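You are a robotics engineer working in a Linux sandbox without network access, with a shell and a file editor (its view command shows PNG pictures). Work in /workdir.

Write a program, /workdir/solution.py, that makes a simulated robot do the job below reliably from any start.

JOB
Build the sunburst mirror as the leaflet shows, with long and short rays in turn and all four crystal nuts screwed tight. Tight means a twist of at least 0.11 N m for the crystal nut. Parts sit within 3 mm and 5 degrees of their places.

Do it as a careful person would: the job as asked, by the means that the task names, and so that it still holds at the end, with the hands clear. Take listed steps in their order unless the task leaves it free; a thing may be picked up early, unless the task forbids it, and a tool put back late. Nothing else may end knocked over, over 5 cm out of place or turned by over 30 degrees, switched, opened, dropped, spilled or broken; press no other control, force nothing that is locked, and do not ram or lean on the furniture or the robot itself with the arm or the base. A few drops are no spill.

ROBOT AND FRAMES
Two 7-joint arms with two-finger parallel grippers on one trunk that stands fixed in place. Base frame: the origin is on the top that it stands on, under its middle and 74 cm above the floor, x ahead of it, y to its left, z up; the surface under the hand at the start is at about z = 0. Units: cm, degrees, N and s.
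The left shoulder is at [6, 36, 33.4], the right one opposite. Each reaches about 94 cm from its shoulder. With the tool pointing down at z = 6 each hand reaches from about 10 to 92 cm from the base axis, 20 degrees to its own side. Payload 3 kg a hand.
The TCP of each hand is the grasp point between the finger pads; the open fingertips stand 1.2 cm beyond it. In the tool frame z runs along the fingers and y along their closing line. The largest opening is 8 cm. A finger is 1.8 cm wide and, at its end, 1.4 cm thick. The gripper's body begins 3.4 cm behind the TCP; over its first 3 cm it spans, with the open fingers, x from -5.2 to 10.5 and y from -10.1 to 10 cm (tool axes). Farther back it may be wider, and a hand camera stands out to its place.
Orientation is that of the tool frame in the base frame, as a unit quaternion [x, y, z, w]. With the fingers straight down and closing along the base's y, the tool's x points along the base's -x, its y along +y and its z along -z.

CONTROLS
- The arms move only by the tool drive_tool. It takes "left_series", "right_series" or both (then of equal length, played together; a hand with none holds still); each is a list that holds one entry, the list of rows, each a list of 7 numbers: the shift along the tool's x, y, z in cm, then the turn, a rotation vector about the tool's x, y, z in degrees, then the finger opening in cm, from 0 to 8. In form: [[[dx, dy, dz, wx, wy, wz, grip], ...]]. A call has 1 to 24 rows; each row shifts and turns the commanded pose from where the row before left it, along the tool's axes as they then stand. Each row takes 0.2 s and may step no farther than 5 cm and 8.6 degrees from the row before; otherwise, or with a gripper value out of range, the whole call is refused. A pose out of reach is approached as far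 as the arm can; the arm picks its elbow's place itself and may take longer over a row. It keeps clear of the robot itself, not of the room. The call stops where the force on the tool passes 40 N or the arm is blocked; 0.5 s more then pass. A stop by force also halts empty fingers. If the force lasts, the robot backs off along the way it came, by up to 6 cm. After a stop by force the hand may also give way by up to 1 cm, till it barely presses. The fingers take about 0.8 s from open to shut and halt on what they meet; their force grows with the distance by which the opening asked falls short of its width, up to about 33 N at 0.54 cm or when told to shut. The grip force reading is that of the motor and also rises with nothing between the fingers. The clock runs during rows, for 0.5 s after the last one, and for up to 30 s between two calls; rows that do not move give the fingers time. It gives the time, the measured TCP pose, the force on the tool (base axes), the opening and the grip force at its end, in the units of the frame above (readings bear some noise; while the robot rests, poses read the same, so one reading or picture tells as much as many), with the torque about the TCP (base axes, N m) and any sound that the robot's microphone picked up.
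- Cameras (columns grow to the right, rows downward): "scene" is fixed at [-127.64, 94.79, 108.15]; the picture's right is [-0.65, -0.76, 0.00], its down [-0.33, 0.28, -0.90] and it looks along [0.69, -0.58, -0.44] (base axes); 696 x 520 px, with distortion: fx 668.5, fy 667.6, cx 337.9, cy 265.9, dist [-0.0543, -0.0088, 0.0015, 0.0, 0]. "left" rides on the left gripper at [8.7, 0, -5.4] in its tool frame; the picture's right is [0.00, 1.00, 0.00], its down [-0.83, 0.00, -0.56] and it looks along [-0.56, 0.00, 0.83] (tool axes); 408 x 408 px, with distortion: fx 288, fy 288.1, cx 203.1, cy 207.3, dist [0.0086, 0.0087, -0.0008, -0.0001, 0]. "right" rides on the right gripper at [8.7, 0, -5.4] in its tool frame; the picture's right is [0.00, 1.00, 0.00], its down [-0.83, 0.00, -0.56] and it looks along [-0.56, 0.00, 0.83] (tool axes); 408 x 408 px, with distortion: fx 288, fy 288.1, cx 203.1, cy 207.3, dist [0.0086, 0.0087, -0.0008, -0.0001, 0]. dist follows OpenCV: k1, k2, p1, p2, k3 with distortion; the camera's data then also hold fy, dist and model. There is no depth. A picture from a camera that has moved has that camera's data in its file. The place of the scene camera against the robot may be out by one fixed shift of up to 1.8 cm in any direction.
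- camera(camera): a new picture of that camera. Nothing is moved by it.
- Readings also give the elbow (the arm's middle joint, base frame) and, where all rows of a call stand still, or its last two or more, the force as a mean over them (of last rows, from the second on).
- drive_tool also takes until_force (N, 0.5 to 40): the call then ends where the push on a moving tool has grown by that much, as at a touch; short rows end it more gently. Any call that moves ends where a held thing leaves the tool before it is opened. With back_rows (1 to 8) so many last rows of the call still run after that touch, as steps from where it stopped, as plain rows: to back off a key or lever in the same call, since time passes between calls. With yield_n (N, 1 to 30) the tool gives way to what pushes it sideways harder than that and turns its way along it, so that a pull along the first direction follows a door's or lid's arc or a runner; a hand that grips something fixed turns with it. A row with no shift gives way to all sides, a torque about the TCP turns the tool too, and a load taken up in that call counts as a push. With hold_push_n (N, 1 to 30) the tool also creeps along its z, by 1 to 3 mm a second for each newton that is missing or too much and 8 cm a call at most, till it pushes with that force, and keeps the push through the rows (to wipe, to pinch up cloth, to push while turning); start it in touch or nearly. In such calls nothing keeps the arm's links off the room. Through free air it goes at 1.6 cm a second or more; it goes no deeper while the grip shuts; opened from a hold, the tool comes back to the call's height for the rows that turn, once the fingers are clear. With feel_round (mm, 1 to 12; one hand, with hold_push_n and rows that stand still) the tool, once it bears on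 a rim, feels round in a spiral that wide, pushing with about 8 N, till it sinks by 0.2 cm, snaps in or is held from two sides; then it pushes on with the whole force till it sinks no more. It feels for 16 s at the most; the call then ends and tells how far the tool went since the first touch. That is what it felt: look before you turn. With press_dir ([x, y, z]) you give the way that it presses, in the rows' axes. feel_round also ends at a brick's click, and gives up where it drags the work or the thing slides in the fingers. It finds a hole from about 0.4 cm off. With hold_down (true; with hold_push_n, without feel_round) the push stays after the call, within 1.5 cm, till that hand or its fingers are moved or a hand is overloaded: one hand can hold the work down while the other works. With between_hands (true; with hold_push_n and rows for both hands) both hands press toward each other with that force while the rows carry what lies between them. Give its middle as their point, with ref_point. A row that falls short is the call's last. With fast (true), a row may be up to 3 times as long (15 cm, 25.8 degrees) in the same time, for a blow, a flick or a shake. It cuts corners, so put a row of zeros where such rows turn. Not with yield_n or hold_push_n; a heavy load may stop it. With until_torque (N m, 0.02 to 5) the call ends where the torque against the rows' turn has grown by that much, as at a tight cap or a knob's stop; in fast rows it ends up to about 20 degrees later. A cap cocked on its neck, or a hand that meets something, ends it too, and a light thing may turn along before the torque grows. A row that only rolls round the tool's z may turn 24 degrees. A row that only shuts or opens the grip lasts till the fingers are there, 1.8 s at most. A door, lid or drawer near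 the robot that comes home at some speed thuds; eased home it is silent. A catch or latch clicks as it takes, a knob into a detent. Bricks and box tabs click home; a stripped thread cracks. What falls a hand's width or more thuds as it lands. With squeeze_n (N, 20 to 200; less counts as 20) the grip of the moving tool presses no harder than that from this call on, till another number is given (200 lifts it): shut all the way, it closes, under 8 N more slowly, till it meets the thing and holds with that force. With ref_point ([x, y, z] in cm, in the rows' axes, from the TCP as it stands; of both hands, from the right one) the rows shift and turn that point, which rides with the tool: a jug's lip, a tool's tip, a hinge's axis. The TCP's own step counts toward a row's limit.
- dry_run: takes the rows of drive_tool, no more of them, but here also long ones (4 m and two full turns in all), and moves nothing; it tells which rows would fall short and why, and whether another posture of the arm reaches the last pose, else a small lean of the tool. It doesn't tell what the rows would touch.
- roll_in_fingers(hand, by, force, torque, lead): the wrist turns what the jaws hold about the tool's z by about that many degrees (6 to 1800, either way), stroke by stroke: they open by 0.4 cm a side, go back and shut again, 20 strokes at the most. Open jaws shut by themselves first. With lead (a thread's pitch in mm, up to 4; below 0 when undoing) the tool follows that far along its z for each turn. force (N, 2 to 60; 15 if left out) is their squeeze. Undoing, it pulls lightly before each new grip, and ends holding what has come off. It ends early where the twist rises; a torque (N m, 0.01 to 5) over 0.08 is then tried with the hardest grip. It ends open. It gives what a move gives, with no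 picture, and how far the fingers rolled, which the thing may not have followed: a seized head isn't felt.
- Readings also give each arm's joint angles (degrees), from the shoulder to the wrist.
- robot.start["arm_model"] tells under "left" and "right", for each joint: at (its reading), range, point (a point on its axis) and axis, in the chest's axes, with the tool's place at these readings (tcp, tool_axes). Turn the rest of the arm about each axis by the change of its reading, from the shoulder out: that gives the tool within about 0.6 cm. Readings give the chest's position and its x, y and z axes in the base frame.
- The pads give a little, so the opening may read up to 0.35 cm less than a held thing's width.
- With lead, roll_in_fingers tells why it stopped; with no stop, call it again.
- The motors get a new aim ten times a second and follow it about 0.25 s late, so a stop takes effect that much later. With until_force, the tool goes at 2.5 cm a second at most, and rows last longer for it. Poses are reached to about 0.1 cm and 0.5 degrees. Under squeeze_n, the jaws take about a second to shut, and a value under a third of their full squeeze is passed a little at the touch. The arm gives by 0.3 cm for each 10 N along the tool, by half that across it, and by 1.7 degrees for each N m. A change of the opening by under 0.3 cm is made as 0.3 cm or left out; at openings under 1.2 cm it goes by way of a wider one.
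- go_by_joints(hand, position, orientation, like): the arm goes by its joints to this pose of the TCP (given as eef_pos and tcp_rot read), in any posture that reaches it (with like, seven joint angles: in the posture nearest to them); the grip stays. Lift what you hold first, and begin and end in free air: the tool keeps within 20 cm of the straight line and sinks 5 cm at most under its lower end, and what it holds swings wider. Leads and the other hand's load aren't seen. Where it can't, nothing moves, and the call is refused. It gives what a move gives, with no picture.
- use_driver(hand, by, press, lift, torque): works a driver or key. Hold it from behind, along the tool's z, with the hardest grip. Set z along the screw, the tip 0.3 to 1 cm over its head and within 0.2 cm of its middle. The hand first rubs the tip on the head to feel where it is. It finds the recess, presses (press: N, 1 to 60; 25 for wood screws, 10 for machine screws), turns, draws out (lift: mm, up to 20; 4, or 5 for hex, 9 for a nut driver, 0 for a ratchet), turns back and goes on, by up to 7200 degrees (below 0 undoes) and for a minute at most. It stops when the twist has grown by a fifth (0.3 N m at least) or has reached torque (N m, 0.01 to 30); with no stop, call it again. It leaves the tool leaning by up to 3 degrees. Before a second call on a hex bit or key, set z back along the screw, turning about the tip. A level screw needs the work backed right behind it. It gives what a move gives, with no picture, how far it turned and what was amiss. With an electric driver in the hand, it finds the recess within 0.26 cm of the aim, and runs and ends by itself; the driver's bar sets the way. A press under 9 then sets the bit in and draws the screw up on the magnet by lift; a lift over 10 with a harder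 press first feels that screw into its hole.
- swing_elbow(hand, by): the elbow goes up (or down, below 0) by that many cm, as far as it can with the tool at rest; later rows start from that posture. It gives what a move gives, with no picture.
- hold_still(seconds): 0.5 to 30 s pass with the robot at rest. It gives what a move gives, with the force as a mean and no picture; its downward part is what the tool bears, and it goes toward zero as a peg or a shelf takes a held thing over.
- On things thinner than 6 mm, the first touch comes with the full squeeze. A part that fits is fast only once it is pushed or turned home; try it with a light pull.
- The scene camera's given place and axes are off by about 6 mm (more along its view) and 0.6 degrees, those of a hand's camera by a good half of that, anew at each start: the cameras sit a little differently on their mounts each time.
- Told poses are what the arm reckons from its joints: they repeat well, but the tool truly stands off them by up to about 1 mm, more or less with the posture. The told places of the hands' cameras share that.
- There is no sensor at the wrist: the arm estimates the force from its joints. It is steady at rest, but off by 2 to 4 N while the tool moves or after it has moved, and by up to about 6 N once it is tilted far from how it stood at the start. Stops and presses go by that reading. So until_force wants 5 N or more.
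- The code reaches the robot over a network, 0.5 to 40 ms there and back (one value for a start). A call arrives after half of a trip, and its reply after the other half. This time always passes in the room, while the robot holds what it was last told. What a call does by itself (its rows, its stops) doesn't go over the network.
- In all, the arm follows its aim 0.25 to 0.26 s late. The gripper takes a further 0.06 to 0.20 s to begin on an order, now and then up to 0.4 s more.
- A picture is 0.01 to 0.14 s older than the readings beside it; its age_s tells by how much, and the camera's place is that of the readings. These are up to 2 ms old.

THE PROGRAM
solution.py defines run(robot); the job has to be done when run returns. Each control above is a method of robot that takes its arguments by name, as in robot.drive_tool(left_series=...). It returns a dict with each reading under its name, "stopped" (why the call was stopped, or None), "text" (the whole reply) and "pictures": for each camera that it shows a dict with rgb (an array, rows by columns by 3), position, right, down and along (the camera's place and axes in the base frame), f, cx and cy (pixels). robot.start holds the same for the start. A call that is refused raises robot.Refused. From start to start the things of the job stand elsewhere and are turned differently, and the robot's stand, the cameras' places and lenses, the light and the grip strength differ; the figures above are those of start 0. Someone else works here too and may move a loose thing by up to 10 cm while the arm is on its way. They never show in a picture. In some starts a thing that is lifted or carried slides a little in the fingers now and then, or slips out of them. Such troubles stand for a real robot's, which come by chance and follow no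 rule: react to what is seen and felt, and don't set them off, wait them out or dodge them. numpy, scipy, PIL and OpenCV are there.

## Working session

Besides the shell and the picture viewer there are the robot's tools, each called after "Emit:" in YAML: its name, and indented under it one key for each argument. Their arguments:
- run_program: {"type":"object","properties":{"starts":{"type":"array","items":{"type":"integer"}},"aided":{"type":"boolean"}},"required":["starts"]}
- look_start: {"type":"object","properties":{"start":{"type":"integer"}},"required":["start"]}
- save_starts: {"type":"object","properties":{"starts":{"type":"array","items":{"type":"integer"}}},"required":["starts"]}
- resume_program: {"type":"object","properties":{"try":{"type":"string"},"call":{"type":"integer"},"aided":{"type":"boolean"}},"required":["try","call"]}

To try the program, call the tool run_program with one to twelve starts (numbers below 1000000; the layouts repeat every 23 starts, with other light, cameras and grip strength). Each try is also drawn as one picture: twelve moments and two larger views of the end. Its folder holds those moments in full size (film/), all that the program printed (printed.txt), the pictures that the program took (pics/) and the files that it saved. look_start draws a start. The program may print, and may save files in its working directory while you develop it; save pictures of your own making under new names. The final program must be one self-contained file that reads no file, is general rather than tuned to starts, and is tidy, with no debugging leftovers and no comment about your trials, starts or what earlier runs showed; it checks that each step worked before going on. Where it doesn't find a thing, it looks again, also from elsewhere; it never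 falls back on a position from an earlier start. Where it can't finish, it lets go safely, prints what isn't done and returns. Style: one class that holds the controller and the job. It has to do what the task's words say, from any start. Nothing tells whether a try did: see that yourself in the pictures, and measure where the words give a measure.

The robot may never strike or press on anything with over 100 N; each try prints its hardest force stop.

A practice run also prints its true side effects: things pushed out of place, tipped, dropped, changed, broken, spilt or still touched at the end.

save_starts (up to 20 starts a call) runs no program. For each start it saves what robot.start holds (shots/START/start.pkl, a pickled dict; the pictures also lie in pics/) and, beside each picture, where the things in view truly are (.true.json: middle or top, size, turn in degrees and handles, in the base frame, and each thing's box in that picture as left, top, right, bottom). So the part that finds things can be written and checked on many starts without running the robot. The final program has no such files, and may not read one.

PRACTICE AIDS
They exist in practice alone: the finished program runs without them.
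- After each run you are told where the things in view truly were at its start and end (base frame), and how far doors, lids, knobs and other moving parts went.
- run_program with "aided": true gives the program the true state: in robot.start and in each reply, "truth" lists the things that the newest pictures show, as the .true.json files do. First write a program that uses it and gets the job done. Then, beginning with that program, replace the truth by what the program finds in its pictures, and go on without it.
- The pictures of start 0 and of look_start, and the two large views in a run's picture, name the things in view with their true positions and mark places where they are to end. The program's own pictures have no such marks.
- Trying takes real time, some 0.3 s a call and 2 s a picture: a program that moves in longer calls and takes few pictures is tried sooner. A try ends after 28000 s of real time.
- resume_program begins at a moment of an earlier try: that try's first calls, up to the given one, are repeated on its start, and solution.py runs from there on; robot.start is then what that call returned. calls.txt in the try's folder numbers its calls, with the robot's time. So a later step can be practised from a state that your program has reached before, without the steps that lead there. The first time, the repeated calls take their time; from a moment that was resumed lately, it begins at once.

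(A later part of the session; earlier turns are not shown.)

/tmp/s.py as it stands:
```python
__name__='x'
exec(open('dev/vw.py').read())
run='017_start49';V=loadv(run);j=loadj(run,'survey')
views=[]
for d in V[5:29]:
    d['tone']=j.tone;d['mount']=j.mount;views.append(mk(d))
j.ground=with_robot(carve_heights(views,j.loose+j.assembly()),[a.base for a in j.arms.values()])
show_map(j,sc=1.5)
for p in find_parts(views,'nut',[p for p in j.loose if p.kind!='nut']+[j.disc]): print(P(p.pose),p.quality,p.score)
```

```bash
cd /workdir && cp -r src /tmp/src_bak7 && cat dev/stray.py && cat dev/vw.py && cat ed.py && cat dev/mv.py
```

```text
"""stray.py RUN:i,j,k:kind ... : run the stray finder on saved views"""
__name__='x'
exec(open('dev/vw.py').read())
ims=[]
for a in sys.argv[1:]:
    r,idx,kind=a.split(':');V=loadv(r);kind=kind.replace('_',' ')
    if idx[0]=='t': i=next(k for k,d in enumerate(V) if d['time']>float(idx[1:]));idx=[i,i+1,i+2]
    else: idx=list(map(int,idx.split(',')))
    vs=[mk(V[i]) for i in idx];e=V[idx[0]];v=vs[0]
    for p in e['fitted']: p.pose=e['disc']@p.seat
    mid=pose(*(v.camera[:3,3]+v.camera[:3,2]*(-v.camera[2,3]/v.camera[2,2]))[:2])
    t=time.time();pts=find_landmarks(vs,kind,mid,e['fitted']+e['loose']);t1=time.time()-t
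    parts=[stray_at(vs,kind,p) for p in pts[:12]]
    print(a,idx,'%.1fs %.1fs'%(t1,time.time()-t),len(pts))
    for p,q in zip(pts,parts): print('   ',p.round(1),q.kind,P(q.pose),'q%.2f'%q.quality, [roll_of(w,q) for w in vs] if kind in GEM_AT else '')
    best=max(parts,key=lambda p:p.quality) if parts else None
    ims.append(draw(v,[(best.kind,best.pose)] if best else [],2,False))
n=len(ims);mont(ims,'v/a.png',2 if n<=4 else 3,.75 if n<=4 else .6)
exec(open('dev/off.py').read())
def loadv(run):
    import glob
    d=glob.glob('runs/'+run+'*')[0] if not os.path.isdir('runs/'+run) else 'runs/'+run
    return sum((pickle.load(open(f,'rb')) for f in sorted(glob.glob(d+'/views*.pkl'))),[])
import os
def mk(d):
    v=make_view(d['pic'],d['hand'],d['opening']);set_mount(v,d['mount']);classify(v,d['tone'] if d['tone'] is not None else table_tone([v]));v.rgb=np.asarray(d['pic']['rgb']);v.d=d
    return v
if __name__=='__main__':
    V=loadv(sys.argv[1]);ims=[];raw='raw' in sys.argv;sc=2
    idx=[int(a) for a in sys.argv[2:] if a.lstrip('-').isdigit()]
    for i in idx:
        v=mk(V[i]);im=draw(v,[] if raw else [(k,P) for k,P,q,w in V[i]['fits']],sc,not raw)
        cv2.putText(im,'v%d'%i,(8,24),0,.8,(255,0,0),2);ims.append(im)
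    n=len(ims);mont(ims,'v/a.png',2 if n<=4 else 3 if n<=9 else 4,1 if n<=2 else .75 if n<=4 else .6 if n<=9 else .45)
def loadj(run,name='end'):
    f=sorted(glob.glob('runs/%s/state_%s_*.pkl'%(run,name)))[-1]
    j=SunburstBuilder.__new__(SunburstBuilder);vars(j).update(pickle.load(open(f,'rb')));j.reading={};return j
def sethand(j,T):
    j.reading=dict(j.reading);j.reading[j.side+'_eef_pos']=T[:3,3];j.reading[j.side+'_tcp_rot']=Rotation.from_matrix((T@HAND_TO_TOOL)[:3,:3]).as_quat()
    j.reading[j.side+'_joint angles']=solve_joints(j.arm,T);j.reading[j.side+'_width']=2.4
def P(T): return '(%.2f,%.2f,%.2f y%.1f t%.1f)' % (*T[:3, 3], yaw_of(T), tilt_of(T))
def show_map(j,out='v/a.png',sc=2):
    H=np.maximum(j.ground,heights_of(j.loose+j.assembly()))
    im=cv2.applyColorMap(np.uint8(np.clip(np.sqrt(H)*45,0,255)),cv2.COLORMAP_TURBO)[...,::-1].copy();im[H==0]=255;im[H>=TALL]=60
    im[(H>0)&(j.ground==0)]=(200,0,200)
    if j.spot is not None:
        r,c=map_cells(j.spot[:3,3]);cv2.circle(im,(int(c),int(r)),int(WORK_ROOM/CELL),(0,160,0),1)
    r,c=map_cells(j.arm.base[:3,3]);cv2.circle(im,(int(c),int(r)),4,(255,0,0),-1)
    im=im[60:420,max(0,c-300):c+300][::-1,::-1].copy()
    if out: mont([im],out,1,sc)
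    return im
"""tiny editing helper"""
import re
def rep(f,a,b,n=1):
    f='src/'+{'a':'a_geometry','b':'b_kit','c':'c_vision','d':'d_map','e':'e_arm','f':'f_job'}[f]+'.py';s=open(f).read()
    assert s.count(a)>=1 and (n==0 or s.count(a)==n),(s.count(a),a[:60]);open(f,'w').write(s.replace(a,b))
def fn(f,name,new):
    """replace a function or method by new text"""
    f='src/'+{'a':'a_geometry','b':'b_kit','c':'c_vision','d':'d_map','e':'e_arm','f':'f_job'}[f]+'.py';s=open(f).read()
    m=re.search(r'^( *)def %s\(.*?(?=^\1[^ \n]|^[^ \n]|\Z)'%name,s,re.S|re.M);assert m,name
    old=m.group(0);tail=old[len(old.rstrip('\n')):]
    open(f,'w').write(s[:m.start()]+(new.strip('\n')+tail if new.strip() else '')+s[m.end():])
__name__='x'
exec(open('dev/vw.py').read())
ims=[]
for a in sys.argv[1:]:
    r,ts=a.split(':');V=loadv(r)
    for t in ts.split(','):
        i=int(t) if t[0]!='t' else next(k for k,d in enumerate(V) if d['time']>=float(t[1:]))
        v=mk(V[i]);im=draw(v,[] if os.environ.get('RAW') else [(k,P_) for k,P_,q,w in sorted(V[i]['fits'],key=lambda f:-f[2])[:2]],2,False)
        cv2.putText(im,'%s v%d'%(r[-2:],i),(8,24),0,.8,(255,0,0),2);ims.append(im)
n=len(ims);mont(ims,'v/a.png',2 if n<=4 else 3 if n<=9 else 4,1 if n<=2 else .75 if n<=4 else .6 if n<=9 else .45)
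```

```bash
cd /workdir && cat dev/exp8.py dev/mk8.py dev/drops.py build.py
```

```text
def drag_trial(j,ray,touch,shift,variant):
    fine,pre,stride,op={0:(0,.25,1.,0),1:(1,.14,.4,0),2:(1,.14,1.,0),3:(1,.07,.4,0),4:(1,.14,.4,.6),5:(1,.25,.4,0)}[variant]
    ev=[]
    def note(tag):
        s=j.reading['stopped'] or ''
        if 'limit at' in s: ev.append(tag+s.split('limit at ')[1].split(' ')[0])
        elif s and tag!='L': ev.append(tag+'u')
    if not j.approach([(True,touch@pose(z=3),touch,shift@touch)],op): return None
    j.move(raised(touch,1.3),2.)
    if fine: j.lower(raised(touch,.75));note('A')
    pressed=not j.lower(touch,.1 if fine else .25);note('L');z=j.hand[2,3]-touch[2,3]
    start=raised(j.hand,-pre*pressed);j.move(start);note('P');f0=j.reading[j.side+'_force'][2]
    j.move(shift@start,stride,until_force=20. if variant==0 else 15.);note('D');f1=j.reading[j.side+'_force'][2]
    went=(j.hand-touch)[:2,3];j.move(raised(j.hand,3))
    return ev,z,f0,f1,went
def drag_mode(j,rng):
    for kind in GEM_AT:
        for _ in range(3):
            ray=min((p for p in j.loose if p.kind==kind),key=j.effort)
            if j.pick(ray): break
        ray.rolled=1;j.park();ray.rolled=0;ray.stray=False;home=ray.pose
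        if not any(ray is p for p in j.loose): continue
        for n in range(26):
            variant=[0,1,2,3,4,5,1,3][n%8];H=j.obstacles([ray])
            for _ in range(200):
                pitch=rng.choice([0,10,10,-10,22,32]);yaw=polar(j.arm,ray.pose@pose(x=3))[1]+rng.uniform(-40,40)
                touch=pose(*carry(ray.pose,(2.3,0,RAY_TOP-.4)),yaw,pitch)@pose(-.9*np.sign(pitch),0,1.2)
                shift=pose(*carry(pose(yaw=rng.uniform(0,360)),[4,0,0]))
                if distance(shift@ray.pose,home)<6 and j.is_free(through(touch@pose(z=6),touch,shift@touch),H,.6) and not grown(H,.5)[map_cells(carry(shift,footprint(ray)))].any(): break
            else: break
            r=drag_trial(j,ray,touch,shift,variant)
            if r is None: continue
            before=ray.pose;ev,z,f0,f1,went=r
            v=j.look_down_on(pose(*went)@before,14)
            if v is None: break
            c=[fit_rough(v,kind,s) for s in find_rays(v,kind) if distance(s,pose(*went/2)@before)<4.5]
            if not c or max(f.quality for f in c)<.6: say('LOST');break
            ray.pose=levelled(max(c,key=lambda f:f.quality).pose)
            got=(carry(ray.pose,[2.3,0,0])-carry(before,[2.3,0,0]))@shift[:3,3]/4
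            say('DRAG var',variant,'pitch',pitch,'dir %.0f'%wrap(np.degrees(np.arctan2(shift[1,3],shift[0,3]))-yaw),'z %.2f f0 %.0f f1 %.0f went %.1f got %.1f turn %.0f'%(z,f0,f1,np.linalg.norm(went),got,wrap(yaw_of(ray.pose)-yaw_of(before))),'ev',','.join(ev))
def topple(j,rng,over):
    H=j.obstacles();room=room_around(j.ground>0);near=rng.uniform()<.5
    for _ in range(3000):
        if over: xy=carry(j.disc.pose@pose(yaw=rng.uniform(0,360)),[rng.uniform(3,12),0,0])[:2];z=7.5+rng.uniform(0,.7)
        else:
            xy=from_polar(j.arm,rng.uniform(30,60),rng.uniform(-80,80),0)[:2,3];z=4.2
            if near and room[map_cells(np.r_[xy,0])]>8: continue
        tip=15 if over else 38
        goal=pose(*xy,z,polar(j.arm,pose(*xy))[1]+rng.uniform(-40,40),rng.choice([-tip*.75,tip]),rng.uniform(-15,15))
        if j.is_free([goal,raised(goal,4)],H,3.4,j.cargo()) and j.approach([(True,goal)]): break
        if j.slipped: break
    say('DROP',P(j.hand@j.held.grip))
    j.set_fingers(3.6);place=j.hand@j.held.grip;j.held=None;j.move(raised(j.hand,4),2.);j.search(place)
def nut_mode(j,rng,over,end):
    last=lambda:[p for p in j.loose if p.kind.endswith('nut')][-1]
    while j.reading['time']<end and KIT['nut']>sum(p.kind=='nut' for p in j.fitted):
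        try:
            if not j.held:
                if not j.all_known(): j.search(j.hand)
                if not j.pick(min((p for p in j.loose if p.kind.endswith('nut')),key=j.effort)): continue
            j.mirages=[];j.missed=[];t=j.reading['time'];topple(j,rng,over);p=last()
            say('FOUND',p.kind,P(p.pose),'disc',P(np.linalg.solve(j.disc.pose,p.pose)))
            for n in range(12):
                if not j.all_known(): j.search(j.hand)
                if j.pick(last()):
                    if holds_well(j.held): say('RECOVERED',n,'%.0f s'%(j.reading['time']-t));break
                    say('PARK',j.held.kind,P(j.held.grip),'w%.2f'%j.width);j.park()
            else: raise RuntimeError('too many')
        except RuntimeError as e:
            say('FAILED',e)
            if j.held: j.withdraw()
            if j.all_known():
                p=last();j.loose=without(j.loose,p);j.ground=np.maximum(j.ground,heights_of([p]))
            KIT['nut']-=1
def main(j):
    key=tuple(round(float(x),2) for x in j.robot.start['pictures']['scene']['position'])
    seed,mode=MODES[key];rng=np.random.default_rng(seed);say('MODE',mode);print('MODE',mode)
    try:
        if mode=='over':
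            j.lacking=lambda:[k for k,n in dict(KIT,nut=seed%2).items() if sum(p.kind==k for p in j.fitted)<n];j.tighten_nuts=lambda:None
            j.build();nut_mode(j,rng,True,1900)
        else:
            j.choose_arm();j.survey();j.calibrate_close();j.spot=levelled(j.disc.pose)
            drag_mode(j,rng) if mode=='drag' else nut_mode(j,rng,False,1700)
    finally:
        if j.ground is not None: checkpoint(j,'last')
        j.withdraw()
import sys,pickle
modes={}
for a in sys.argv[1:]:
    s,m=a.split(':');st=pickle.load(open(f'shots/{s}/start.pkl','rb'))
    modes[tuple(round(float(x),2) for x in st['pictures']['scene']['position'])]=(int(s),m)
open('dev/m8.py','w').write('MODES=%r\n'%modes+open('dev/exp8.py').read())
"""drops.py RUNPREFIX [minsteps]: forced drops with the true place of the nut"""
__name__='x'
exec(open('dev/vw.py').read())
import re
for d in sorted(glob.glob('runs/%s*'%sys.argv[1])):
    r=d[5:];V=loadv(r);L=[re.sub(' +',' ',l.strip()) for l in open(d+'/dev.log')];j=loadj(r,'last')
    ev=[l for l in L if re.search('DROP|RECOVERED|FAILED',l)]
    for a,b in zip(ev,ev[1:]):
        if 'DROP' not in a: continue
        if 'RECOVERED' in b and int(b.split()[2])<int(sys.argv[2]): continue
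        t=float(a.split()[0]);xy=np.array(list(map(float,re.search(r'\((.*?),(.*?),',a).groups())))
        idx=[i for i,v in enumerate(V) if v['time']>t][:3];e=V[idx[0]]
        known=[p.pose[:2,3] for p in e['loose'] if p.kind.endswith('nut')]+[(e['disc']@p.seat)[:2,3] for p in e['fitted'] if p.kind=='nut']
        c=[q for i in idx for q in (V[i]['truth'] or []) if q['name']=='crystal nut' and all(np.linalg.norm(q['centre'][:2]-k)>1.2 for k in known)]
        q=min(c,key=lambda q:np.linalg.norm(q['centre'][:2]-xy)) if c else None
        print(r[-3:],t,'v%d'%idx[0],xy,*( ['->',q['centre'],q['size'],'r%.1f'%np.linalg.norm(q['centre'][:2]-e['disc'][:2,3]),'g%d'%j.ground[map_cells(q['centre'])]] if q else ['unseen']),b[:46])
import sys,glob,base64,zlib
s=''.join(open(f).read() for f in sorted(glob.glob('src/[a-z]_*.py')))
if len(sys.argv)>1:
    s+='\n\nimport base64,zlib\nRESUME=%s\n'%('zlib.decompress(base64.b64decode(%r))'%base64.b64encode(zlib.compress(open(sys.argv[2],'rb').read())) if len(sys.argv)>2 else None)
    s+="TRACED='survey search find_disc calibrate_close recognise free_up clear_away pick park draw_out slide_disc choose_spot put_in line_up add rise check_seated turn_nut tighten turn_to roll_over dismiss close_on search_around take_strays inspect measure_held sink'.split()\n"
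    s+=open('dev/wrap.py').read()+open('dev/%s.py'%sys.argv[1]).read()
open('solution.py','w').write(s);compile(s,'solution.py','exec')
```

```bash
cd /workdir && export OMP_NUM_THREADS=1 OPENBLAS_NUM_THREADS=1 && time python dev/drops.py 027 0 > /tmp/drops027.txt; wc -l /tmp/drops027.txt; python dev/drops.py 027 4 | cut -c1-170
```

```text
118 /tmp/drops027.txt
106 439.1 v58 [39.95 10.65] -> [39.2, 2.8, 1.0] [2.2, 2.2, 3.1] r40.8 g0 610.1 RECOVERED 6 184 s
106 732.6 v100 [22.07  3.74] unseen 1364.7 FAILED a nut was not found
106 1467.4 v257 [ 44.06 -29.74] -> [23.3, 7.1, 1.6] [2.2, 2.2, 3.1] r43.8 g0 1553.0 RECOVERED 4 89 s
106 1637.2 v278 [ 46.34 -66.32] -> [23.3, 7.1, 1.6] [2.2, 2.2, 3.1] r43.7 g0 1992.7 FAILED a nut was not found
108 216.4 v36 [28.89 80.81] -> [26.4, 80.4, 1.0] [2.2, 2.2, 3.1] r61.0 g0 368.5 RECOVERED 5 167 s
108 372.8 v54 [39.11 28.4 ] -> [36.6, 29.9, 1.0] [2.2, 2.2, 3.1] r11.6 g0 512.5 RECOVERED 6 144 s
108 691.1 v93 [31.3  64.04] -> [37.7, 68.2, 1.0] [2.2, 2.2, 3.1] r49.0 g0 796.4 RECOVERED 5 108 s
108 803.5 v109 [24.78 79.55] -> [23.7, 73.5, 1.5] [2.2, 2.2, 3.1] r54.4 g0 1077.6 FAILED a nut was not found
108 1177.5 v181 [37.16 80.62] -> [23.7, 73.5, 1.5] [2.2, 2.2, 3.1] r54.4 g0 1282.7 RECOVERED 5 107 s
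108 1367.9 v206 [48.89 49.78] -> [23.7, 73.5, 1.5] [2.2, 2.2, 3.1] r54.4 g0 1840.7 FAILED a nut was not found
111 184.0 v29 [ 30.73 -21.04] -> [34.7, -16.0, 1.0] [2.2, 2.2, 3.1] r14.2 g0 282.6 RECOVERED 4 103 s
111 960.1 v121 [ 35.98 -61.41] -> [39.9, -59.8, 1.0] [2.2, 2.2, 3.1] r32.6 g0 1052.3 RECOVERED 4 96 s
111 1386.5 v170 [25.94 20.16] -> [26.3, 17.1, 1.0] [2.2, 2.2, 3.1] r46.2 g0 1527.0 RECOVERED 4 143 s
114 1032.9 v164 [53.77  1.99] -> [52.5, 2.0, 4.1] [2.2, 2.2, 3.1] r5.1 g0 1195.4 RECOVERED 6 167 s
114 1344.3 v201 [54.91 11.37] -> [57.8, 9.3, 1.0] [2.2, 2.2, 3.1] r11.9 g0 1459.9 RECOVERED 4 120 s
114 1524.1 v225 [45.98  6.28] -> [48.3, 3.0, 3.2] [2.2, 2.2, 3.1] r0.8 g0 1653.8 RECOVERED 6 133 s
114 1736.0 v253 [49.28 11.27] -> [52.8, 12.8, 1.2] [2.2, 2.2, 3.1] r10.9 g2 1833.0 FAILED a lying nut lies where it can't 
116 724.5 v121 [58.13  5.22] unseen 834.1 RECOVERED 4 122 s
116 1234.0 v183 [47.75 -1.84] unseen 1884.6 FAILED a nut was not found
121 1302.8 v168 [45.09 13.68] -> [35.7, 18.9, 1.4] [2.2, 2.2, 3.1] r14.6 g0 1443.4 RECOVERED 5 145 s
121 1549.8 v195 [43.47  2.37] unseen 2290.9 FAILED a nut was not found
122 776.5 v130 [30.93 -0.06] unseen 905.1 RECOVERED 4 140 s
122 911.6 v147 [29.95 12.32] -> [32.6, 15.0, 1.0] [2.2, 2.2, 3.1] r12.3 g0 1019.4 RECOVERED 4 114 s
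122 1022.6 v162 [35.97 10.78] -> [40.9, 18.2, 1.0] [2.2, 2.2, 3.1] r15.6 g0 1149.3 RECOVERED 4 130 s
122 1239.0 v187 [36.39  7.14] -> [37.9, 0.8, 3.6] [2.2, 2.2, 3.1] r3.0 g0 1352.2 RECOVERED 4 117 s
122 1355.2 v204 [38.53 -2.91] unseen 1718.9 FAILED a nut was not found
122 1753.2 v287 [37.27  7.17] -> [38.1, 3.1, 3.2] [2.2, 2.2, 3.1] r1.8 g0 1944.3 RECOVERED 8 204 s
124 909.3 v143 [21.87 -0.38] unseen 1118.9 RECOVERED 5 214 s
124 1124.2 v178 [33.63 -0.29] -> [44.3, -4.3, 1.0] [2.2, 2.2, 3.1] r19.6 g0 1266.8 RECOVERED 6 148 s
124 1275.0 v197 [20.86  6.64] unseen 1697.3 FAILED a nut was not found
124 1803.4 v297 [34.95  5.55] -> [38.2, 2.8, 1.2] [2.2, 2.2, 3.1] r11.7 g0 2262.7 FAILED a nut was not found
126 1034.0 v147 [28.16 -4.22] unseen 1145.3 RECOVERED 4 118 s
126 1199.1 v167 [33.06 10.38] unseen 1388.5 RECOVERED 6 193 s
126 1398.0 v188 [35.59  5.87] unseen 1573.8 RECOVERED 7 185 s
126 1582.8 v211 [30.75 10.43] unseen 1681.8 FAILED there is no room to put down a n
128 806.1 v133 [44.36 -7.57] -> [50.2, -12.1, 1.4] [2.2, 2.2, 3.1] r14.3 g0 901.2 RECOVERED 4 103 s
128 905.6 v145 [43.76 -6.54] -> [41.4, -8.9, 3.6] [2.2, 2.2, 3.1] r6.0 g0 1202.8 FAILED too many
128 1237.1 v187 [32.53 -4.73] -> [18.9, 11.9, 1.0] [2.2, 2.2, 3.1] r24.9 g2 1396.2 FAILED a lying nut lies where it can't 
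128 1428.5 v218 [34.28  1.88] -> [18.9, 11.9, 1.0] [2.2, 2.2, 3.1] r25.0 g2 1650.6 RECOVERED 9 234 s
128 1656.8 v251 [35.5  -8.33] -> [18.9, 11.9, 1.0] [2.2, 2.2, 3.1] r25.1 g2 1898.1 RECOVERED 7 248 s
128 1901.4 v288 [37.2   0.02] -> [30.5, -1.2, 2.0] [2.2, 2.2, 3.1] r8.4 g2 2056.4 RECOVERED 5 158 s
131 321.9 v42 [32.28 -6.69] -> [34.9, -10.5, 1.0] [2.2, 2.2, 3.1] r30.3 g0 449.0 RECOVERED 4 129 s
135 1192.8 v159 [37.72 68.14] unseen 1577.5 FAILED a nut was not found
135 1610.8 v239 [38.22 65.83] -> [37.2, 63.3, 3.6] [2.2, 2.2, 3.1] r5.9 g0 1778.2 RECOVERED 4 179 s
135 1854.0 v277 [41.46 60.89] -> [42.3, 62.6, 3.2] [2.2, 2.2, 3.1] r2.0 g0 1975.9 RECOVERED 4 126 s
real	0m1.686s
user	0m0.879s
sys	0m0.675s
```

```bash
cd /workdir && export OMP_NUM_THREADS=1 OPENBLAS_NUM_THREADS=1 && RAW=1 python dev/mv.py 027_start106:100 027_start108:109,206 027_start114:253 027_start116:188 027_start121:195 027_start122:204 027_start124:197,297 
```

```text
(no output)
```

View /workdir/v/a.png

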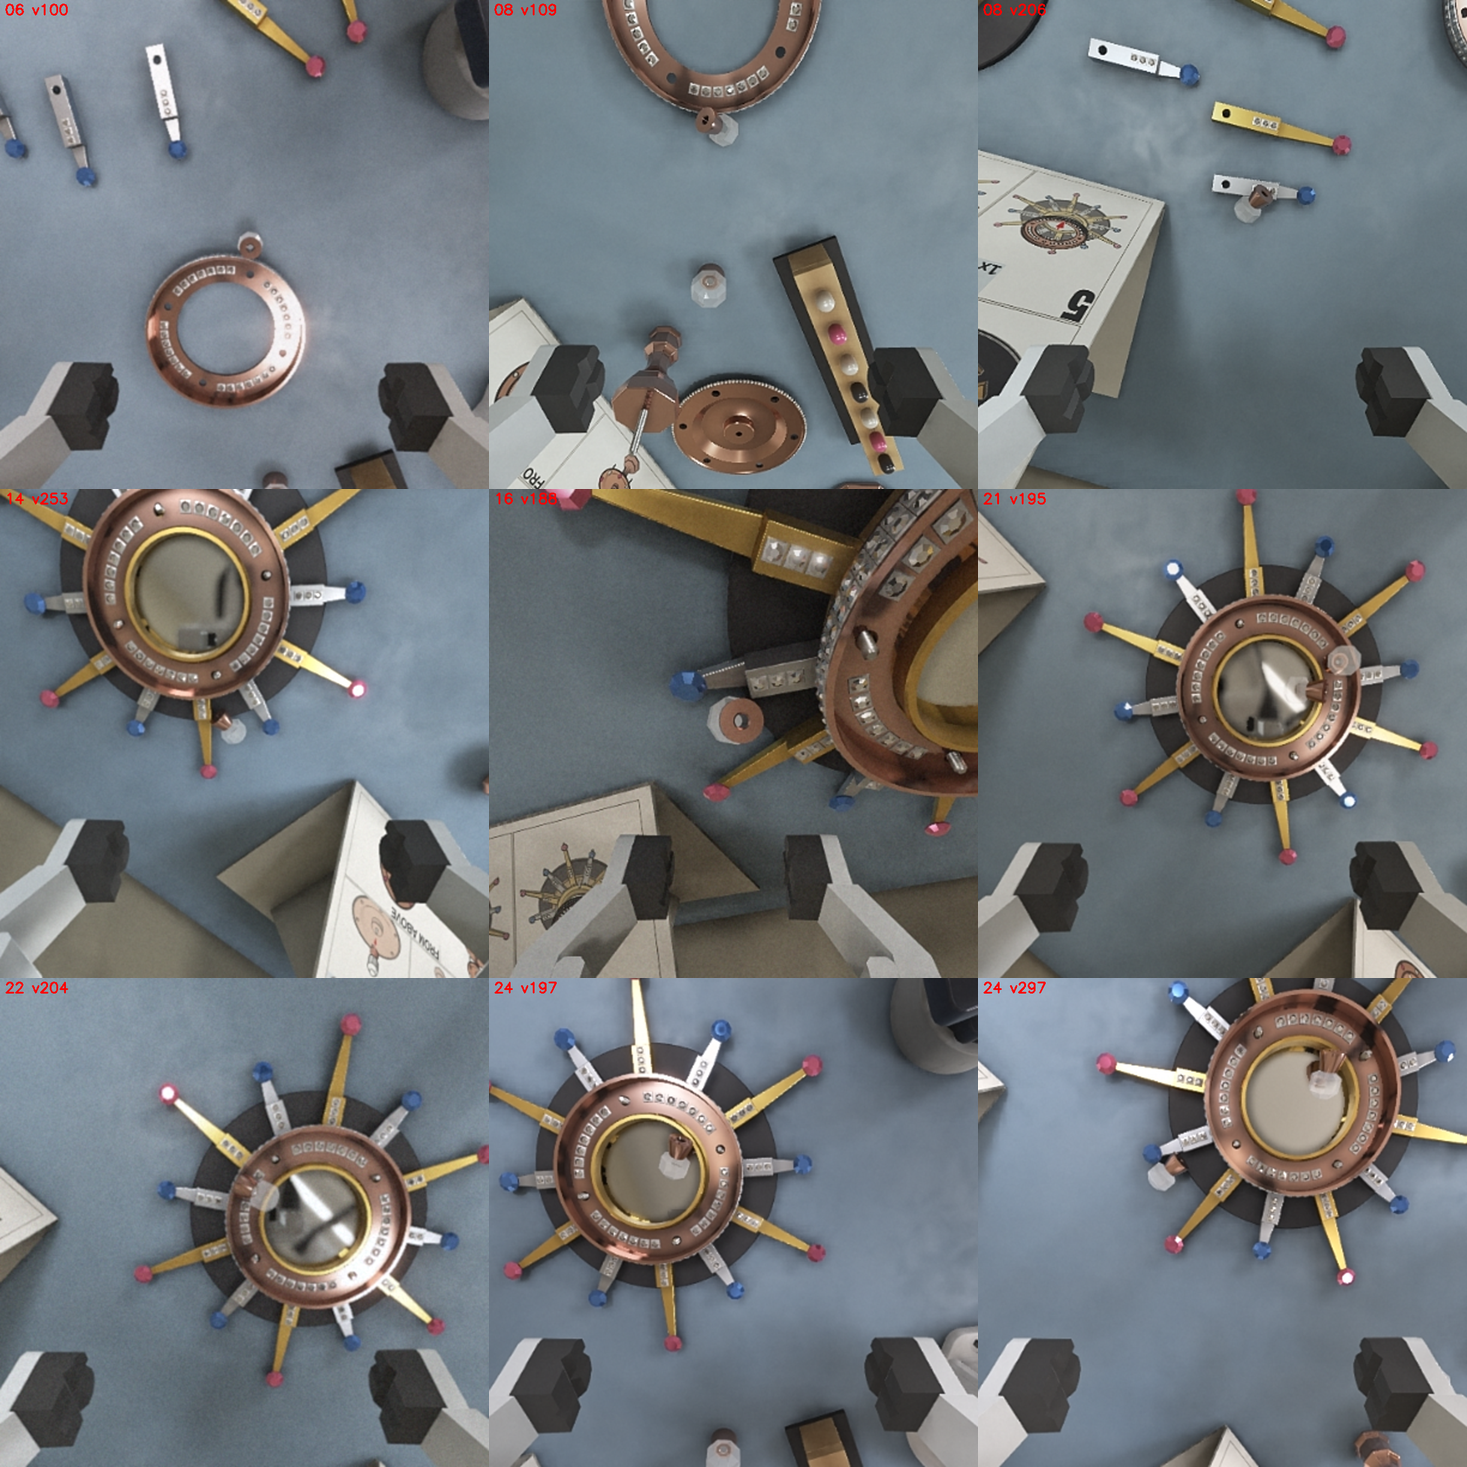

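```bash
cd /workdir && cat L.sh; ./L.sh 027_start124 1275 1330 170 | head -50; cat dev/wrap.py | head -80
```

```text
#!/bin/bash
# L.sh RUN t0 t1 [width]
sed -E 's/ +/ /g; s/-0\. /0 /g; s/ 0\. / 0 /g' runs/$1/dev.log | awk -v a=$2 -v b=$3 '$1+0>=a&&$1+0<=b' | cut -c1-${4:-190}
1275.0 .830 drive 11 (20.41,6.31,7.71 y55.2 t11.8) w1.97 F [0.8, -0.3, -0.7] T -0.03 q [ 15 -23 152 -14 31] 
1275.0 DROP (20.86,6.64,4.93 y122.4 t11.8)
1276.2 .831 drive 2 (20.41,6.31,7.70 y55.2 t11.8) w3.57 F [0.8, -0.2, -0.7] T -0.05 q [ 15 -23 152 -14 31] 
1277.3 .832 drive 3 (20.38,6.30,11.75 y55.2 t11.8) w3.57 F [1.8, -0.5, 0.7] T 0.03 q [ 7 -27 153 -18 34] 
1277.3 search (20.86,6.64,4.92 y122.4 t11.8)
1277.3 search_around (20.86,6.64,4.92 y122.4 t11.8)
1279.3 .833 drive 7 (22.47,11.44,22.00 y70.7 t25.0) w3.57 F [1.2, -0.8, 0.6] T 0.08 q [ 15 -18 114 4 -3] 
1280.7 .834 drive 2 (22.46,11.43,21.98 y70.7 t25.0) w8.01 F [1.1, -0.7, 0.6] T 0.09 q [ 15 -18 114 4 -3] 
1280.7 look v197
1280.7 fit disc q0.94 n371 d [-0.07 -0.06 -0.05 0 0.02 0.14] (26.61,4.32,-0.05 y74.0 t0.0) 
1282.8 .836 drive 6 (28.95,8.61,21.98 y102.7 t25.0) w8.01 F [0.2, 0.1, -0.3] T 0.2 q [ 12 -18 119 -11 -30] 
1283.7 .837 drive 2 (28.94,8.61,21.97 y102.7 t25.0) w8.01 F [0.2, 0.2, -0.3] T 0.2 q [ 12 -18 119 -11 -30] 
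1283.7 look v198
1283.7 fit disc q0.94 n405 d [ 0.01 -0.02 -0.02 -0.02 0.02 0.06] (26.63,4.33,-0.02 y74.1 t0.0) 
1287.0 .839 drive 11 (15.75,13.13,22.02 y39.2 t24.5) w8.01 F [1.9, 0.6, 0.7] T 0.08 q [ 12 -17 119 18 25] 
1287.9 .840 drive 2 (15.76,13.12,22.00 y39.3 t24.6) w8.01 F [1.8, 0.7, 0.6] T 0.07 q [ 12 -17 119 18 25] 
1287.9 look v199
1287.9 fit disc q0.93 n216 d [-0.05 0.01 -0.04 0 0.01 -0.05] (26.61,4.29,-0.04 y74.1 t0.0) 
1287.9 take_strays [v197 v198 v199] (20.86,6.64,4.92 y122.4 t11.8)
1287.9 fit nut q0.78 n137 d [-0.1 -0.1 0.06 -0.25 0.11 -0.92] (24.56,4.32,1.14 y14.1 t0.3) 
1287.9 fit nut q0.79 n137 d [-0.11 -0.09 0.03 -0.07 0.05 -1.63] (24.57,4.31,1.11 y28.4 t0.1) 
1287.9 fit nut q0.78 n136 d [-0.09 -0.13 0.08 -0.38 0.29 2.28] (24.54,4.31,1.16 y2.3 t0.5) 
1287.9 fit lying nut q0.86 n156 d [-0.11 -0.03 0.08 -0.06 0.2 -2.11] (24.58,4.34,2.18 y47.9 t0.2) 
1287.9 fit lying nut q0.81 n162 d [-0.08 -0.05 0.05 -0.11 0.25 0.29] (24.58,4.36,2.15 y30.3 t0.3) 
1287.9 fit lying nut q0.86 n160 d [-0.07 -0.05 0.03 -0.08 -0.13 -1.24] (24.61,4.36,2.13 y38.8 t0.2) 
1287.9 fit lying nut q0.77 n168 d [-0.06 -0.09 -0.01 -0.05 0.01 -1.16] (24.61,4.33,2.09 y18.8 t0.0) 
1287.9 fit lying nut q0.42 n166 d [ 0.09 -0.03 -0.03 0.03 -0.31 -1.71] (16.97,-1.55,-0.03 y-71.7 t0.3) 
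1287.9 fit lying nut q0.42 n162 d [ 0.16 0.07 -0.22 -0.05 -0.21 2.59] (16.83,-1.36,-0.22 y122.6 t0.2) 
1287.9 fit lying nut q0.40 n168 d [ 0.07 0.09 -0.13 0.04 -0.17 4.82] (16.86,-1.42,-0.13 y114.8 t0.2) 
1287.9 fit lying nut q0.41 n164 d [ 0.17 0.02 -0.11 -0.01 -0.33 1.29] (16.85,-1.34,-0.11 y131.3 t0.3) 
1287.9 fit lying nut q0.47 n167 d [-0.26 -0.09 0.06 0.04 -0.2 3.37] (26.67,15.39,0.41 y13.4 t0.2) 
1287.9 fit lying nut q0.50 n167 d [-0.29 -0.03 0.11 -0.05 -0.26 -2.95] (26.65,15.40,0.46 y17.1 t0.3) 
1287.9 fit lying nut q0.45 n164 d [ 0.07 0.1 -0.21 -0.06 0.08 -0.47] (26.81,15.45,0.14 y159.5 t0.1) 
1287.9 fit lying nut q0.40 n166 d [ 0.05 0.03 -0.28 -0.08 0.34 -3.73] (26.86,15.50,0.07 y166.3 t0.3) 
1287.9 fit lying nut q0.40 n156 d [ 0.18 -0.16 0.08 0.12 -0.27 -4.19] (16.44,9.83,0.08 y85.8 t0.3) 
1287.9 fit lying nut q0.38 n160 d [ 0.16 0.14 -0.11 -0.04 -0.04 2.5 ] (16.25,9.44,-0.11 y-137.5 t0.1) 
1287.9 fit lying nut q0.37 n158 d [ 0.14 -0.03 -0.06 -0.01 -0.04 -1.54] (16.39,9.74,-0.06 y48.5 t0.0) 
1287.9 fit lying nut q0.37 n154 d [ 0.17 -0.04 -0.02 0.07 -0.15 -0.27] (16.40,9.78,-0.02 y59.7 t0.2) 
1287.9 fit lying nut q0.41 n140 d [ 0.29 0.18 -0.03 0.03 0.21 4.56] (21.10,-5.51,-0.03 y164.6 t0.2) 
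1287.9 fit lying nut q0.42 n140 d [ 0.32 0.1 -0.01 0.07 0.26 -2.34] (21.10,-5.48,-0.01 y167.7 t0.3) 
1287.9 fit lying nut q0.37 n151 d [ 0.16 -0.15 0 0.09 -0.03 0.62] (21.45,-5.66,-0.00 y-39.4 t0.1) 
1287.9 fit lying nut q0.19 n144 d [-0.06 0.1 0.03 -0.06 -0.03 -1.42] (21.39,-5.54,0.03 y128.6 t0.1) 
1287.9 fit lying nut q0.39 n168 d [ 0.06 -0.03 -0.08 0.04 0.04 -1.7 ] (21.73,14.48,-0.08 y-141.7 t0.1) 
1287.9 fit lying nut q0.37 n170 d [ 0.07 -0.02 -0.06 -0.01 0.16 -2.61] (21.74,14.45,-0.06 y-132.6 t0.2) 
1287.9 fit lying nut q0.37 n168 d [ 0.01 -0.02 -0.05 0.08 0.17 1.68] (21.78,14.51,-0.05 y-148.3 t0.2) 
1287.9 fit lying nut q0.31 n164 d [ 0.21 0.01 -0.15 0.04 0.25 -1.87] (21.59,14.48,-0.15 y178.1 t0.3) 
1287.9 fit lying nut q0.37 n152 d [ 0.09 0.04 0.2 0 -0.33 -4.8 ] (32.99,13.97,0.20 y145.2 t0.3) 
1287.9 fit lying nut q0.30 n175 d [ 0.08 -0.05 0.06 0.1 -0.28 1.07] (33.16,13.90,0.06 y-8.9 t0.3) 
1287.9 fit lying nut q0.23 n177 d [ 0.02 -0.04 0.1 0.02 0.29 -3.41] (33.11,13.92,0.10 y-3.4 t0.3) 
1287.9 fit lying nut q0.36 n150 d [ 0.19 -0.18 -0.03 0.06 0.23 -1.18] (33.06,14.22,-0.03 y138.8 t0.2) 


# ================= development wrapper =================
import pickle, time, traceback, os
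np.set_printoptions(precision=2, suppress=True, linewidth=200)
LOG = open('dev.log', 'w'); VIEWS = []; JOB = [None]; DEPTH = [0]
def say(*a):
    j = JOB[0]
    print('%6.1f' % j.reading['time'], '  ' * DEPTH[0] + ' '.join(str(x) for x in a), file=LOG, flush=True)
def P(T): return '(%.2f,%.2f,%.2f y%.1f t%.1f)' % (*T[:3, 3], yaw_of(T), tilt_of(T))
def S(x):
    if isinstance(x, np.ndarray) and x.shape == (4, 4): return P(x)
    if isinstance(x, SimpleNamespace): return '%s%s' % (x.kind, P(x.pose)) if hasattr(x, 'kind') else 'v%s' % getattr(x, 'number', '?')
    if isinstance(x, np.ndarray) and x.size > 20: return 'arr'
    if isinstance(x, (list, tuple)): return '[' + ' '.join(map(S, x[:8])) + ']'
    return str(x)
def trace(name):
    f = getattr(SunburstBuilder, name)
    def g(self, *a, **k):
        say(name, *map(S, a)); DEPTH[0] += 1; t = time.process_time()
        try: r = f(self, *a, **k)
        finally: DEPTH[0] -= 1
        t = time.process_time() - t
        if r is not None and r is not True or t > 9: say('<' + name, S(r), 'cpu%.0f' % t)
        return r
    setattr(SunburstBuilder, name, g)
for n in TRACED:
    if hasattr(SunburstBuilder, n): trace(n)
_call = SunburstBuilder.call
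def call(self, control, **k):
    _call(self, control, **k); r = self.reading; s = self.side; JOB[0].calls += 1
    note = r['stopped'] or ''
    if control not in ('drive_tool', 'go_by_joints', 'hold_still', 'swing_elbow') or 'out of reach' in r['text'] or k.get('feel_round'):
        note += ' | ' + ' '.join(l for l in r['text'].split('\n') if not l.startswith(('left_', 'right_', 'chest', 'head', 'time', 'right joints', 'left joints')))
    say('.%d %s' % (JOB[0].calls, control[:5]), len(k[s + '_series'][0]) if control == 'drive_tool' else '', P(self.hand), 'w%.2f' % self.width, 'F', r[s + '_force'], 'T', r[s + '_wrist_torque'][2], 'q', np.round(r[s + '_joint angles']).astype(int)[[1, 2, 3, 4, 6]], note)
SunburstBuilder.call = call
_look = SunburstBuilder.look
def look(self):
    v = _look(self); v.number = len(VIEWS); JOB[0].calls += 1
    VIEWS.append(dict(pic=PIC[0]['pictures'][self.side], hand=v.hand, opening=v.opening, mount=self.mount, tone=self.tone, fits=[], truth=PIC[0].get('truth'), time=self.reading['time'],
                      held=self.held and SimpleNamespace(**vars(self.held)), disc=self.disc and self.disc.pose, fitted=[SimpleNamespace(**vars(p)) for p in self.fitted], loose=[SimpleNamespace(**vars(p)) for p in self.loose]))
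    say('look v%d' % v.number, )
    return v
SunburstBuilder.look = look
_fit = fit_edges
def fit_edges(views, kind, start, *a, **k):
    f = _fit(views, kind, start, *a, **k); who = sys._getframe(1).f_code.co_name
    if who not in ('fit_rough', 'calibrate') or sys._getframe(2).f_code.co_name in ('<genexpr>', 'calibrate_close') and (who == 'calibrate' or a[0][5] == 8):
        say('fit', kind, 'q%.2f n%d' % (f.quality, f.count), 'd', offset(start, f.pose), P(f.pose), '' if f.mount is None else offset(np.eye(4), f.mount))
        for v in views: VIEWS[v.number]['fits'].append((kind, f.pose, f.quality, who))
    return f
import sys
PIC = [None]
def checkpoint(job, name):
    state = {k: v for k, v in vars(job).items() if k not in ('robot', 'reading') and not callable(v)}
    pickle.dump(state, open('state_%s_%d.pkl' % (name, job.calls), 'wb')); say('CHECKPOINT', name, job.calls)
def run(robot):
    class Proxy:
        def __getattr__(s, n): return getattr(robot, n)
        def camera(s, **k): PIC[0] = robot.camera(**k); return PIC[0]
    job = SunburstBuilder.__new__(SunburstBuilder)
    if RESUME:
        vars(job).update(pickle.loads(RESUME)); job.robot = Proxy(); job.reading = robot.start
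    else:
        job.__init__(Proxy()); job.calls = 0
    JOB[0] = job
    try: main(job)
    except Exception:
        say(traceback.format_exc()); print(traceback.format_exc().strip().split('\n')[-1][:120])
    finally:
        print('t', job.reading['time'], 'fitted', len(job.fitted), 'cpu %.0f' % time.process_time())
        for n in range(0, len(VIEWS), 60): pickle.dump(VIEWS[n:n + 60], open('views%02d.pkl' % (n // 60), 'wb'))
        if job.ground is not None: checkpoint(job, 'end')
```

```bash
cd /workdir && cat > K.sh <<'E'
#!/bin/bash
./L.sh $1 $2 $3 ${4:-130} | grep -vE " fit disc| look v|search_around|take_strays|turn_to| search " | awk '!($2=="fit" && ($0 ~ / q0\.[0-5]/ )) {print}' | awk '{ if ($2=="fit") { if (n++<2) print } else {n=0; if ($0 !~ /drive/ || $0 ~ /limit|w[0-2]\./) print} }'
E
chmod +x K.sh; ./K.sh 027_start124 1287 1420 | head -70
```

```text
1287.9 fit nut q0.78 n137 d [-0.1 -0.1 0.06 -0.25 0.11 -0.92] (24.56,4.32,1.14 y14.1 t0.3) 
1287.9 fit nut q0.79 n137 d [-0.11 -0.09 0.03 -0.07 0.05 -1.63] (24.57,4.31,1.11 y28.4 t0.1) 
1287.9 FOUND lying nut (24.61,4.36,2.13 y38.8 t0.2) disc (-0.48,1.94,2.16 y-35.3 t0.2)
1287.9 pick lying nut(24.61,4.36,2.13 y38.8 t0.2)
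1287.9 free_up lying nut(24.61,4.36,2.13 y38.8 t0.2)
1287.9 <free_up False cpu0
1295.3 recognise lying nut(24.61,4.36,2.13 y38.8 t0.2)
1295.3 fit lying nut q0.80 n64 d [ 0.23 0.02 -0.06 -0.19 -0.11 3.08] (24.77,4.52,2.07 y41.8 t0.4) 
1295.3 dismiss lying nut(24.61,4.36,2.13 y38.8 t0.2)
1306.3 fit nut q0.60 n136 d [-0.17 -0.02 0.1 -0.14 0.05 2.49] (24.57,4.34,1.18 y32.5 t0.2) 
1306.3 fit nut q0.62 n138 d [-0.15 -0.04 0.12 0.12 -0.23 -2.17] (24.56,4.36,1.20 y12.8 t0.3) 
1306.3 <recognise False cpu5
1306.3 <pick False cpu5
1306.3 pick lying nut(24.63,4.37,2.15 y22.2 t0.1)
1306.3 free_up lying nut(24.63,4.37,2.15 y22.2 t0.1)
1306.3 <free_up False cpu0
1313.6 recognise lying nut(24.63,4.37,2.15 y22.2 t0.1)
1313.6 dismiss lying nut(24.63,4.37,2.15 y22.2 t0.1)
1325.2 fit nut q0.62 n137 d [-0.07 -0.13 0.14 -0.09 0.13 0.53] (24.55,4.34,1.22 y15.5 t0.2) 
1325.2 fit nut q0.64 n136 d [-0.14 -0.12 0.17 -0.18 0.51 2.5 ] (24.52,4.31,1.25 y32.5 t0.5) 
1325.2 <recognise False cpu5
1325.2 <pick False cpu6
1325.2 pick lying nut(24.61,4.39,2.17 y39.8 t0.1)
1325.2 free_up lying nut(24.61,4.39,2.17 y39.8 t0.1)
1325.2 <free_up False cpu0
1332.9 recognise lying nut(24.61,4.39,2.17 y39.8 t0.1)
1332.9 fit lying nut q0.72 n64 d [ 0.24 -0.07 -0.14 -0.13 0.02 -0.44] (24.84,4.49,2.03 y39.3 t0.2) 
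1332.9 dismiss lying nut(24.61,4.39,2.17 y39.8 t0.1)
1344.0 fit nut q0.66 n137 d [-0.12 -0.02 0.14 -0.1 0.63 1.24] (24.52,4.32,1.22 y31.2 t0.6) 
1344.0 fit nut q0.62 n137 d [-0.09 -0.04 0.13 -0.33 0.23 0.88] (24.53,4.33,1.21 y15.9 t0.4) 
1344.0 find_disc
1350.6 rise
1358.0 .883 go_by (41.58,-41.41,31.02 y-8.7 t27.0) w8.01 F [0.2, 0.8, 0.2] T 0.13 q [-14 -1 135 0 0] 
1360.7 .884 go_by (12.23,-71.46,31.01 y-80.0 t27.1) w8.01 F [0.2, 1.0, -1.4] T -0.1 q [-14 -3 135 0 0] 
1361.7 .885 hold_ (12.24,-71.46,31.01 y-79.8 t27.1) w8.01 F [0.3, 1.0, -1.4] T -0.09 q [-14 -3 135 0 0] 
1363.5 .887 go_by (30.15,-62.74,31.01 y-48.2 t27.2) w8.01 F [0.7, 0.3, -0.5] T 0.08 q [-14 -1 135 0 0] 
1364.5 .888 hold_ (30.14,-62.74,31.00 y-48.3 t27.2) w8.01 F [0.8, 0.2, -0.6] T 0.08 q [-14 -1 135 0 0] 
1366.4 .890 go_by (40.62,-45.87,30.97 y-15.8 t26.8) w8.01 F [1.7, 0.3, -0.3] T 0.18 q [-14 0 135 0 0] 
1367.4 .891 hold_ (40.60,-45.91,30.98 y-16.1 t26.8) w8.01 F [1.7, 0.3, -0.3] T 0.17 q [-14 0 135 0 0] 
1369.1 .893 go_by (40.64,-26.02,30.96 y15.9 t27.0) w8.01 F [1.5, 0.1, 2.1] T 0.06 q [-14 0 135 0 0] 
1370.1 .894 hold_ (40.65,-26.07,30.96 y15.9 t27.0) w8.01 F [1.6, 0.1, 2.0] T 0.06 q [-14 0 135 0 0] 
1371.8 .896 go_by (30.06,-9.17,31.01 y48.0 t27.1) w8.01 F [2.4, 0.9, -0.1] T -0.02 q [-14 1 135 0 0] 
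1372.9 .897 hold_ (30.10,-9.24,30.98 y47.9 t27.1) w8.01 F [1.8, 0.9, 0.2] T 0.03 q [-14 1 135 0 0] 
1374.5 .899 go_by (13.46,-0.73,30.99 y78.1 t27.0) w8.01 F [0.6, 0.9, 0.6] T 0.16 q [-14 2 135 0 0] 
1375.5 .900 hold_ (13.47,-0.80,30.99 y77.9 t27.0) w8.01 F [1.7, 0.4, 0.6] T 0.11 q [-14 2 135 0 0] 
1377.0 .902 go_by (23.83,12.87,33.98 y69.8 t15.2) w8.01 F [-0.5, 0.4, 0.0] T 0.08 q [ 4 0 110 0 0] 
1378.0 .903 hold_ (23.81,12.86,33.96 y69.9 t15.1) w8.01 F [-0.5, 0.3, 0.0] T 0.08 q [ 4 0 110 0 0] 
1379.7 .905 go_by (44.72,-1.29,34.00 y42.2 t15.1) w8.01 F [-0.3, 0.6, -0.2] T 0.09 q [ 4 0 110 0 0] 
1380.7 .906 hold_ (44.64,-1.19,34.02 y42.2 t15.2) w8.01 F [0.2, 1.3, -0.1] T 0.15 q [ 4 0 110 0 0] 
1382.4 .908 go_by (56.46,-23.44,34.02 y14.1 t15.2) w8.01 F [2.8, -0.8, -0.4] T -0.01 q [ 4 0 110 0 0] 
1383.5 .909 hold_ (56.47,-23.43,34.02 y14.2 t15.2) w8.01 F [2.7, -1.1, 0.0] T 0.0 q [ 4 0 110 0 0] 
1385.2 .911 go_by (56.44,-48.60,34.03 y-14.0 t14.8) w8.01 F [2.1, 0.4, 1.1] T 0.03 q [ 4 -1 110 0 0] 
1386.2 .912 hold_ (56.45,-48.57,34.03 y-13.9 t14.8) w8.01 F [1.8, 0.7, 1.8] T 0.04 q [ 4 -1 110 0 0] 
1388.0 .914 go_by (44.62,-70.86,34.01 y-42.0 t15.0) w8.01 F [0.1, 0.6, -1.5] T 0.11 q [ 4 -1 110 0 0] 
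1389.0 .915 hold_ (44.70,-70.83,34.00 y-41.9 t15.1) w8.01 F [-0.1, 0.1, -1.3] T 0.12 q [ 4 -1 110 0 0] 
1391.2 .917 go_by (25.55,-84.14,33.96 y-67.9 t15.2) w8.01 F [0.4, 2.5, 0.6] T 0.11 q [ 4 -2 110 0 0] 
1392.3 .918 hold_ (25.55,-84.14,33.96 y-67.8 t15.2) w8.01 F [0.3, 2.5, 0.5] T 0.1 q [ 4 -2 110 0 0] 
1394.5 .920 go_by (19.51,-69.36,31.02 y-68.1 t26.9) w8.01 F [0.9, 0.8, -1.4] T 0.09 q [-14 -3 135 0 1] 
1409.6 .925 swing (28.80,8.79,22.21 y63.1 t24.9) w8.01 F [1.1, -0.5, 1.3] T -0.12 q [ 16 26 114 -6 5] | right hand out of reach, a
1416.5 fit nut q0.66 n145 d [-0.27 -0.02 -0.1 -0.35 -0.26 2.14] (24.58,4.37,1.33 y17.1 t0.4) 
1416.5 fit nut q0.62 n145 d [-0.3 0.01 -0.09 -0.53 -0.2 -2.8 ] (24.57,4.32,1.34 y27.2 t0.6) 
1416.5 rise
```

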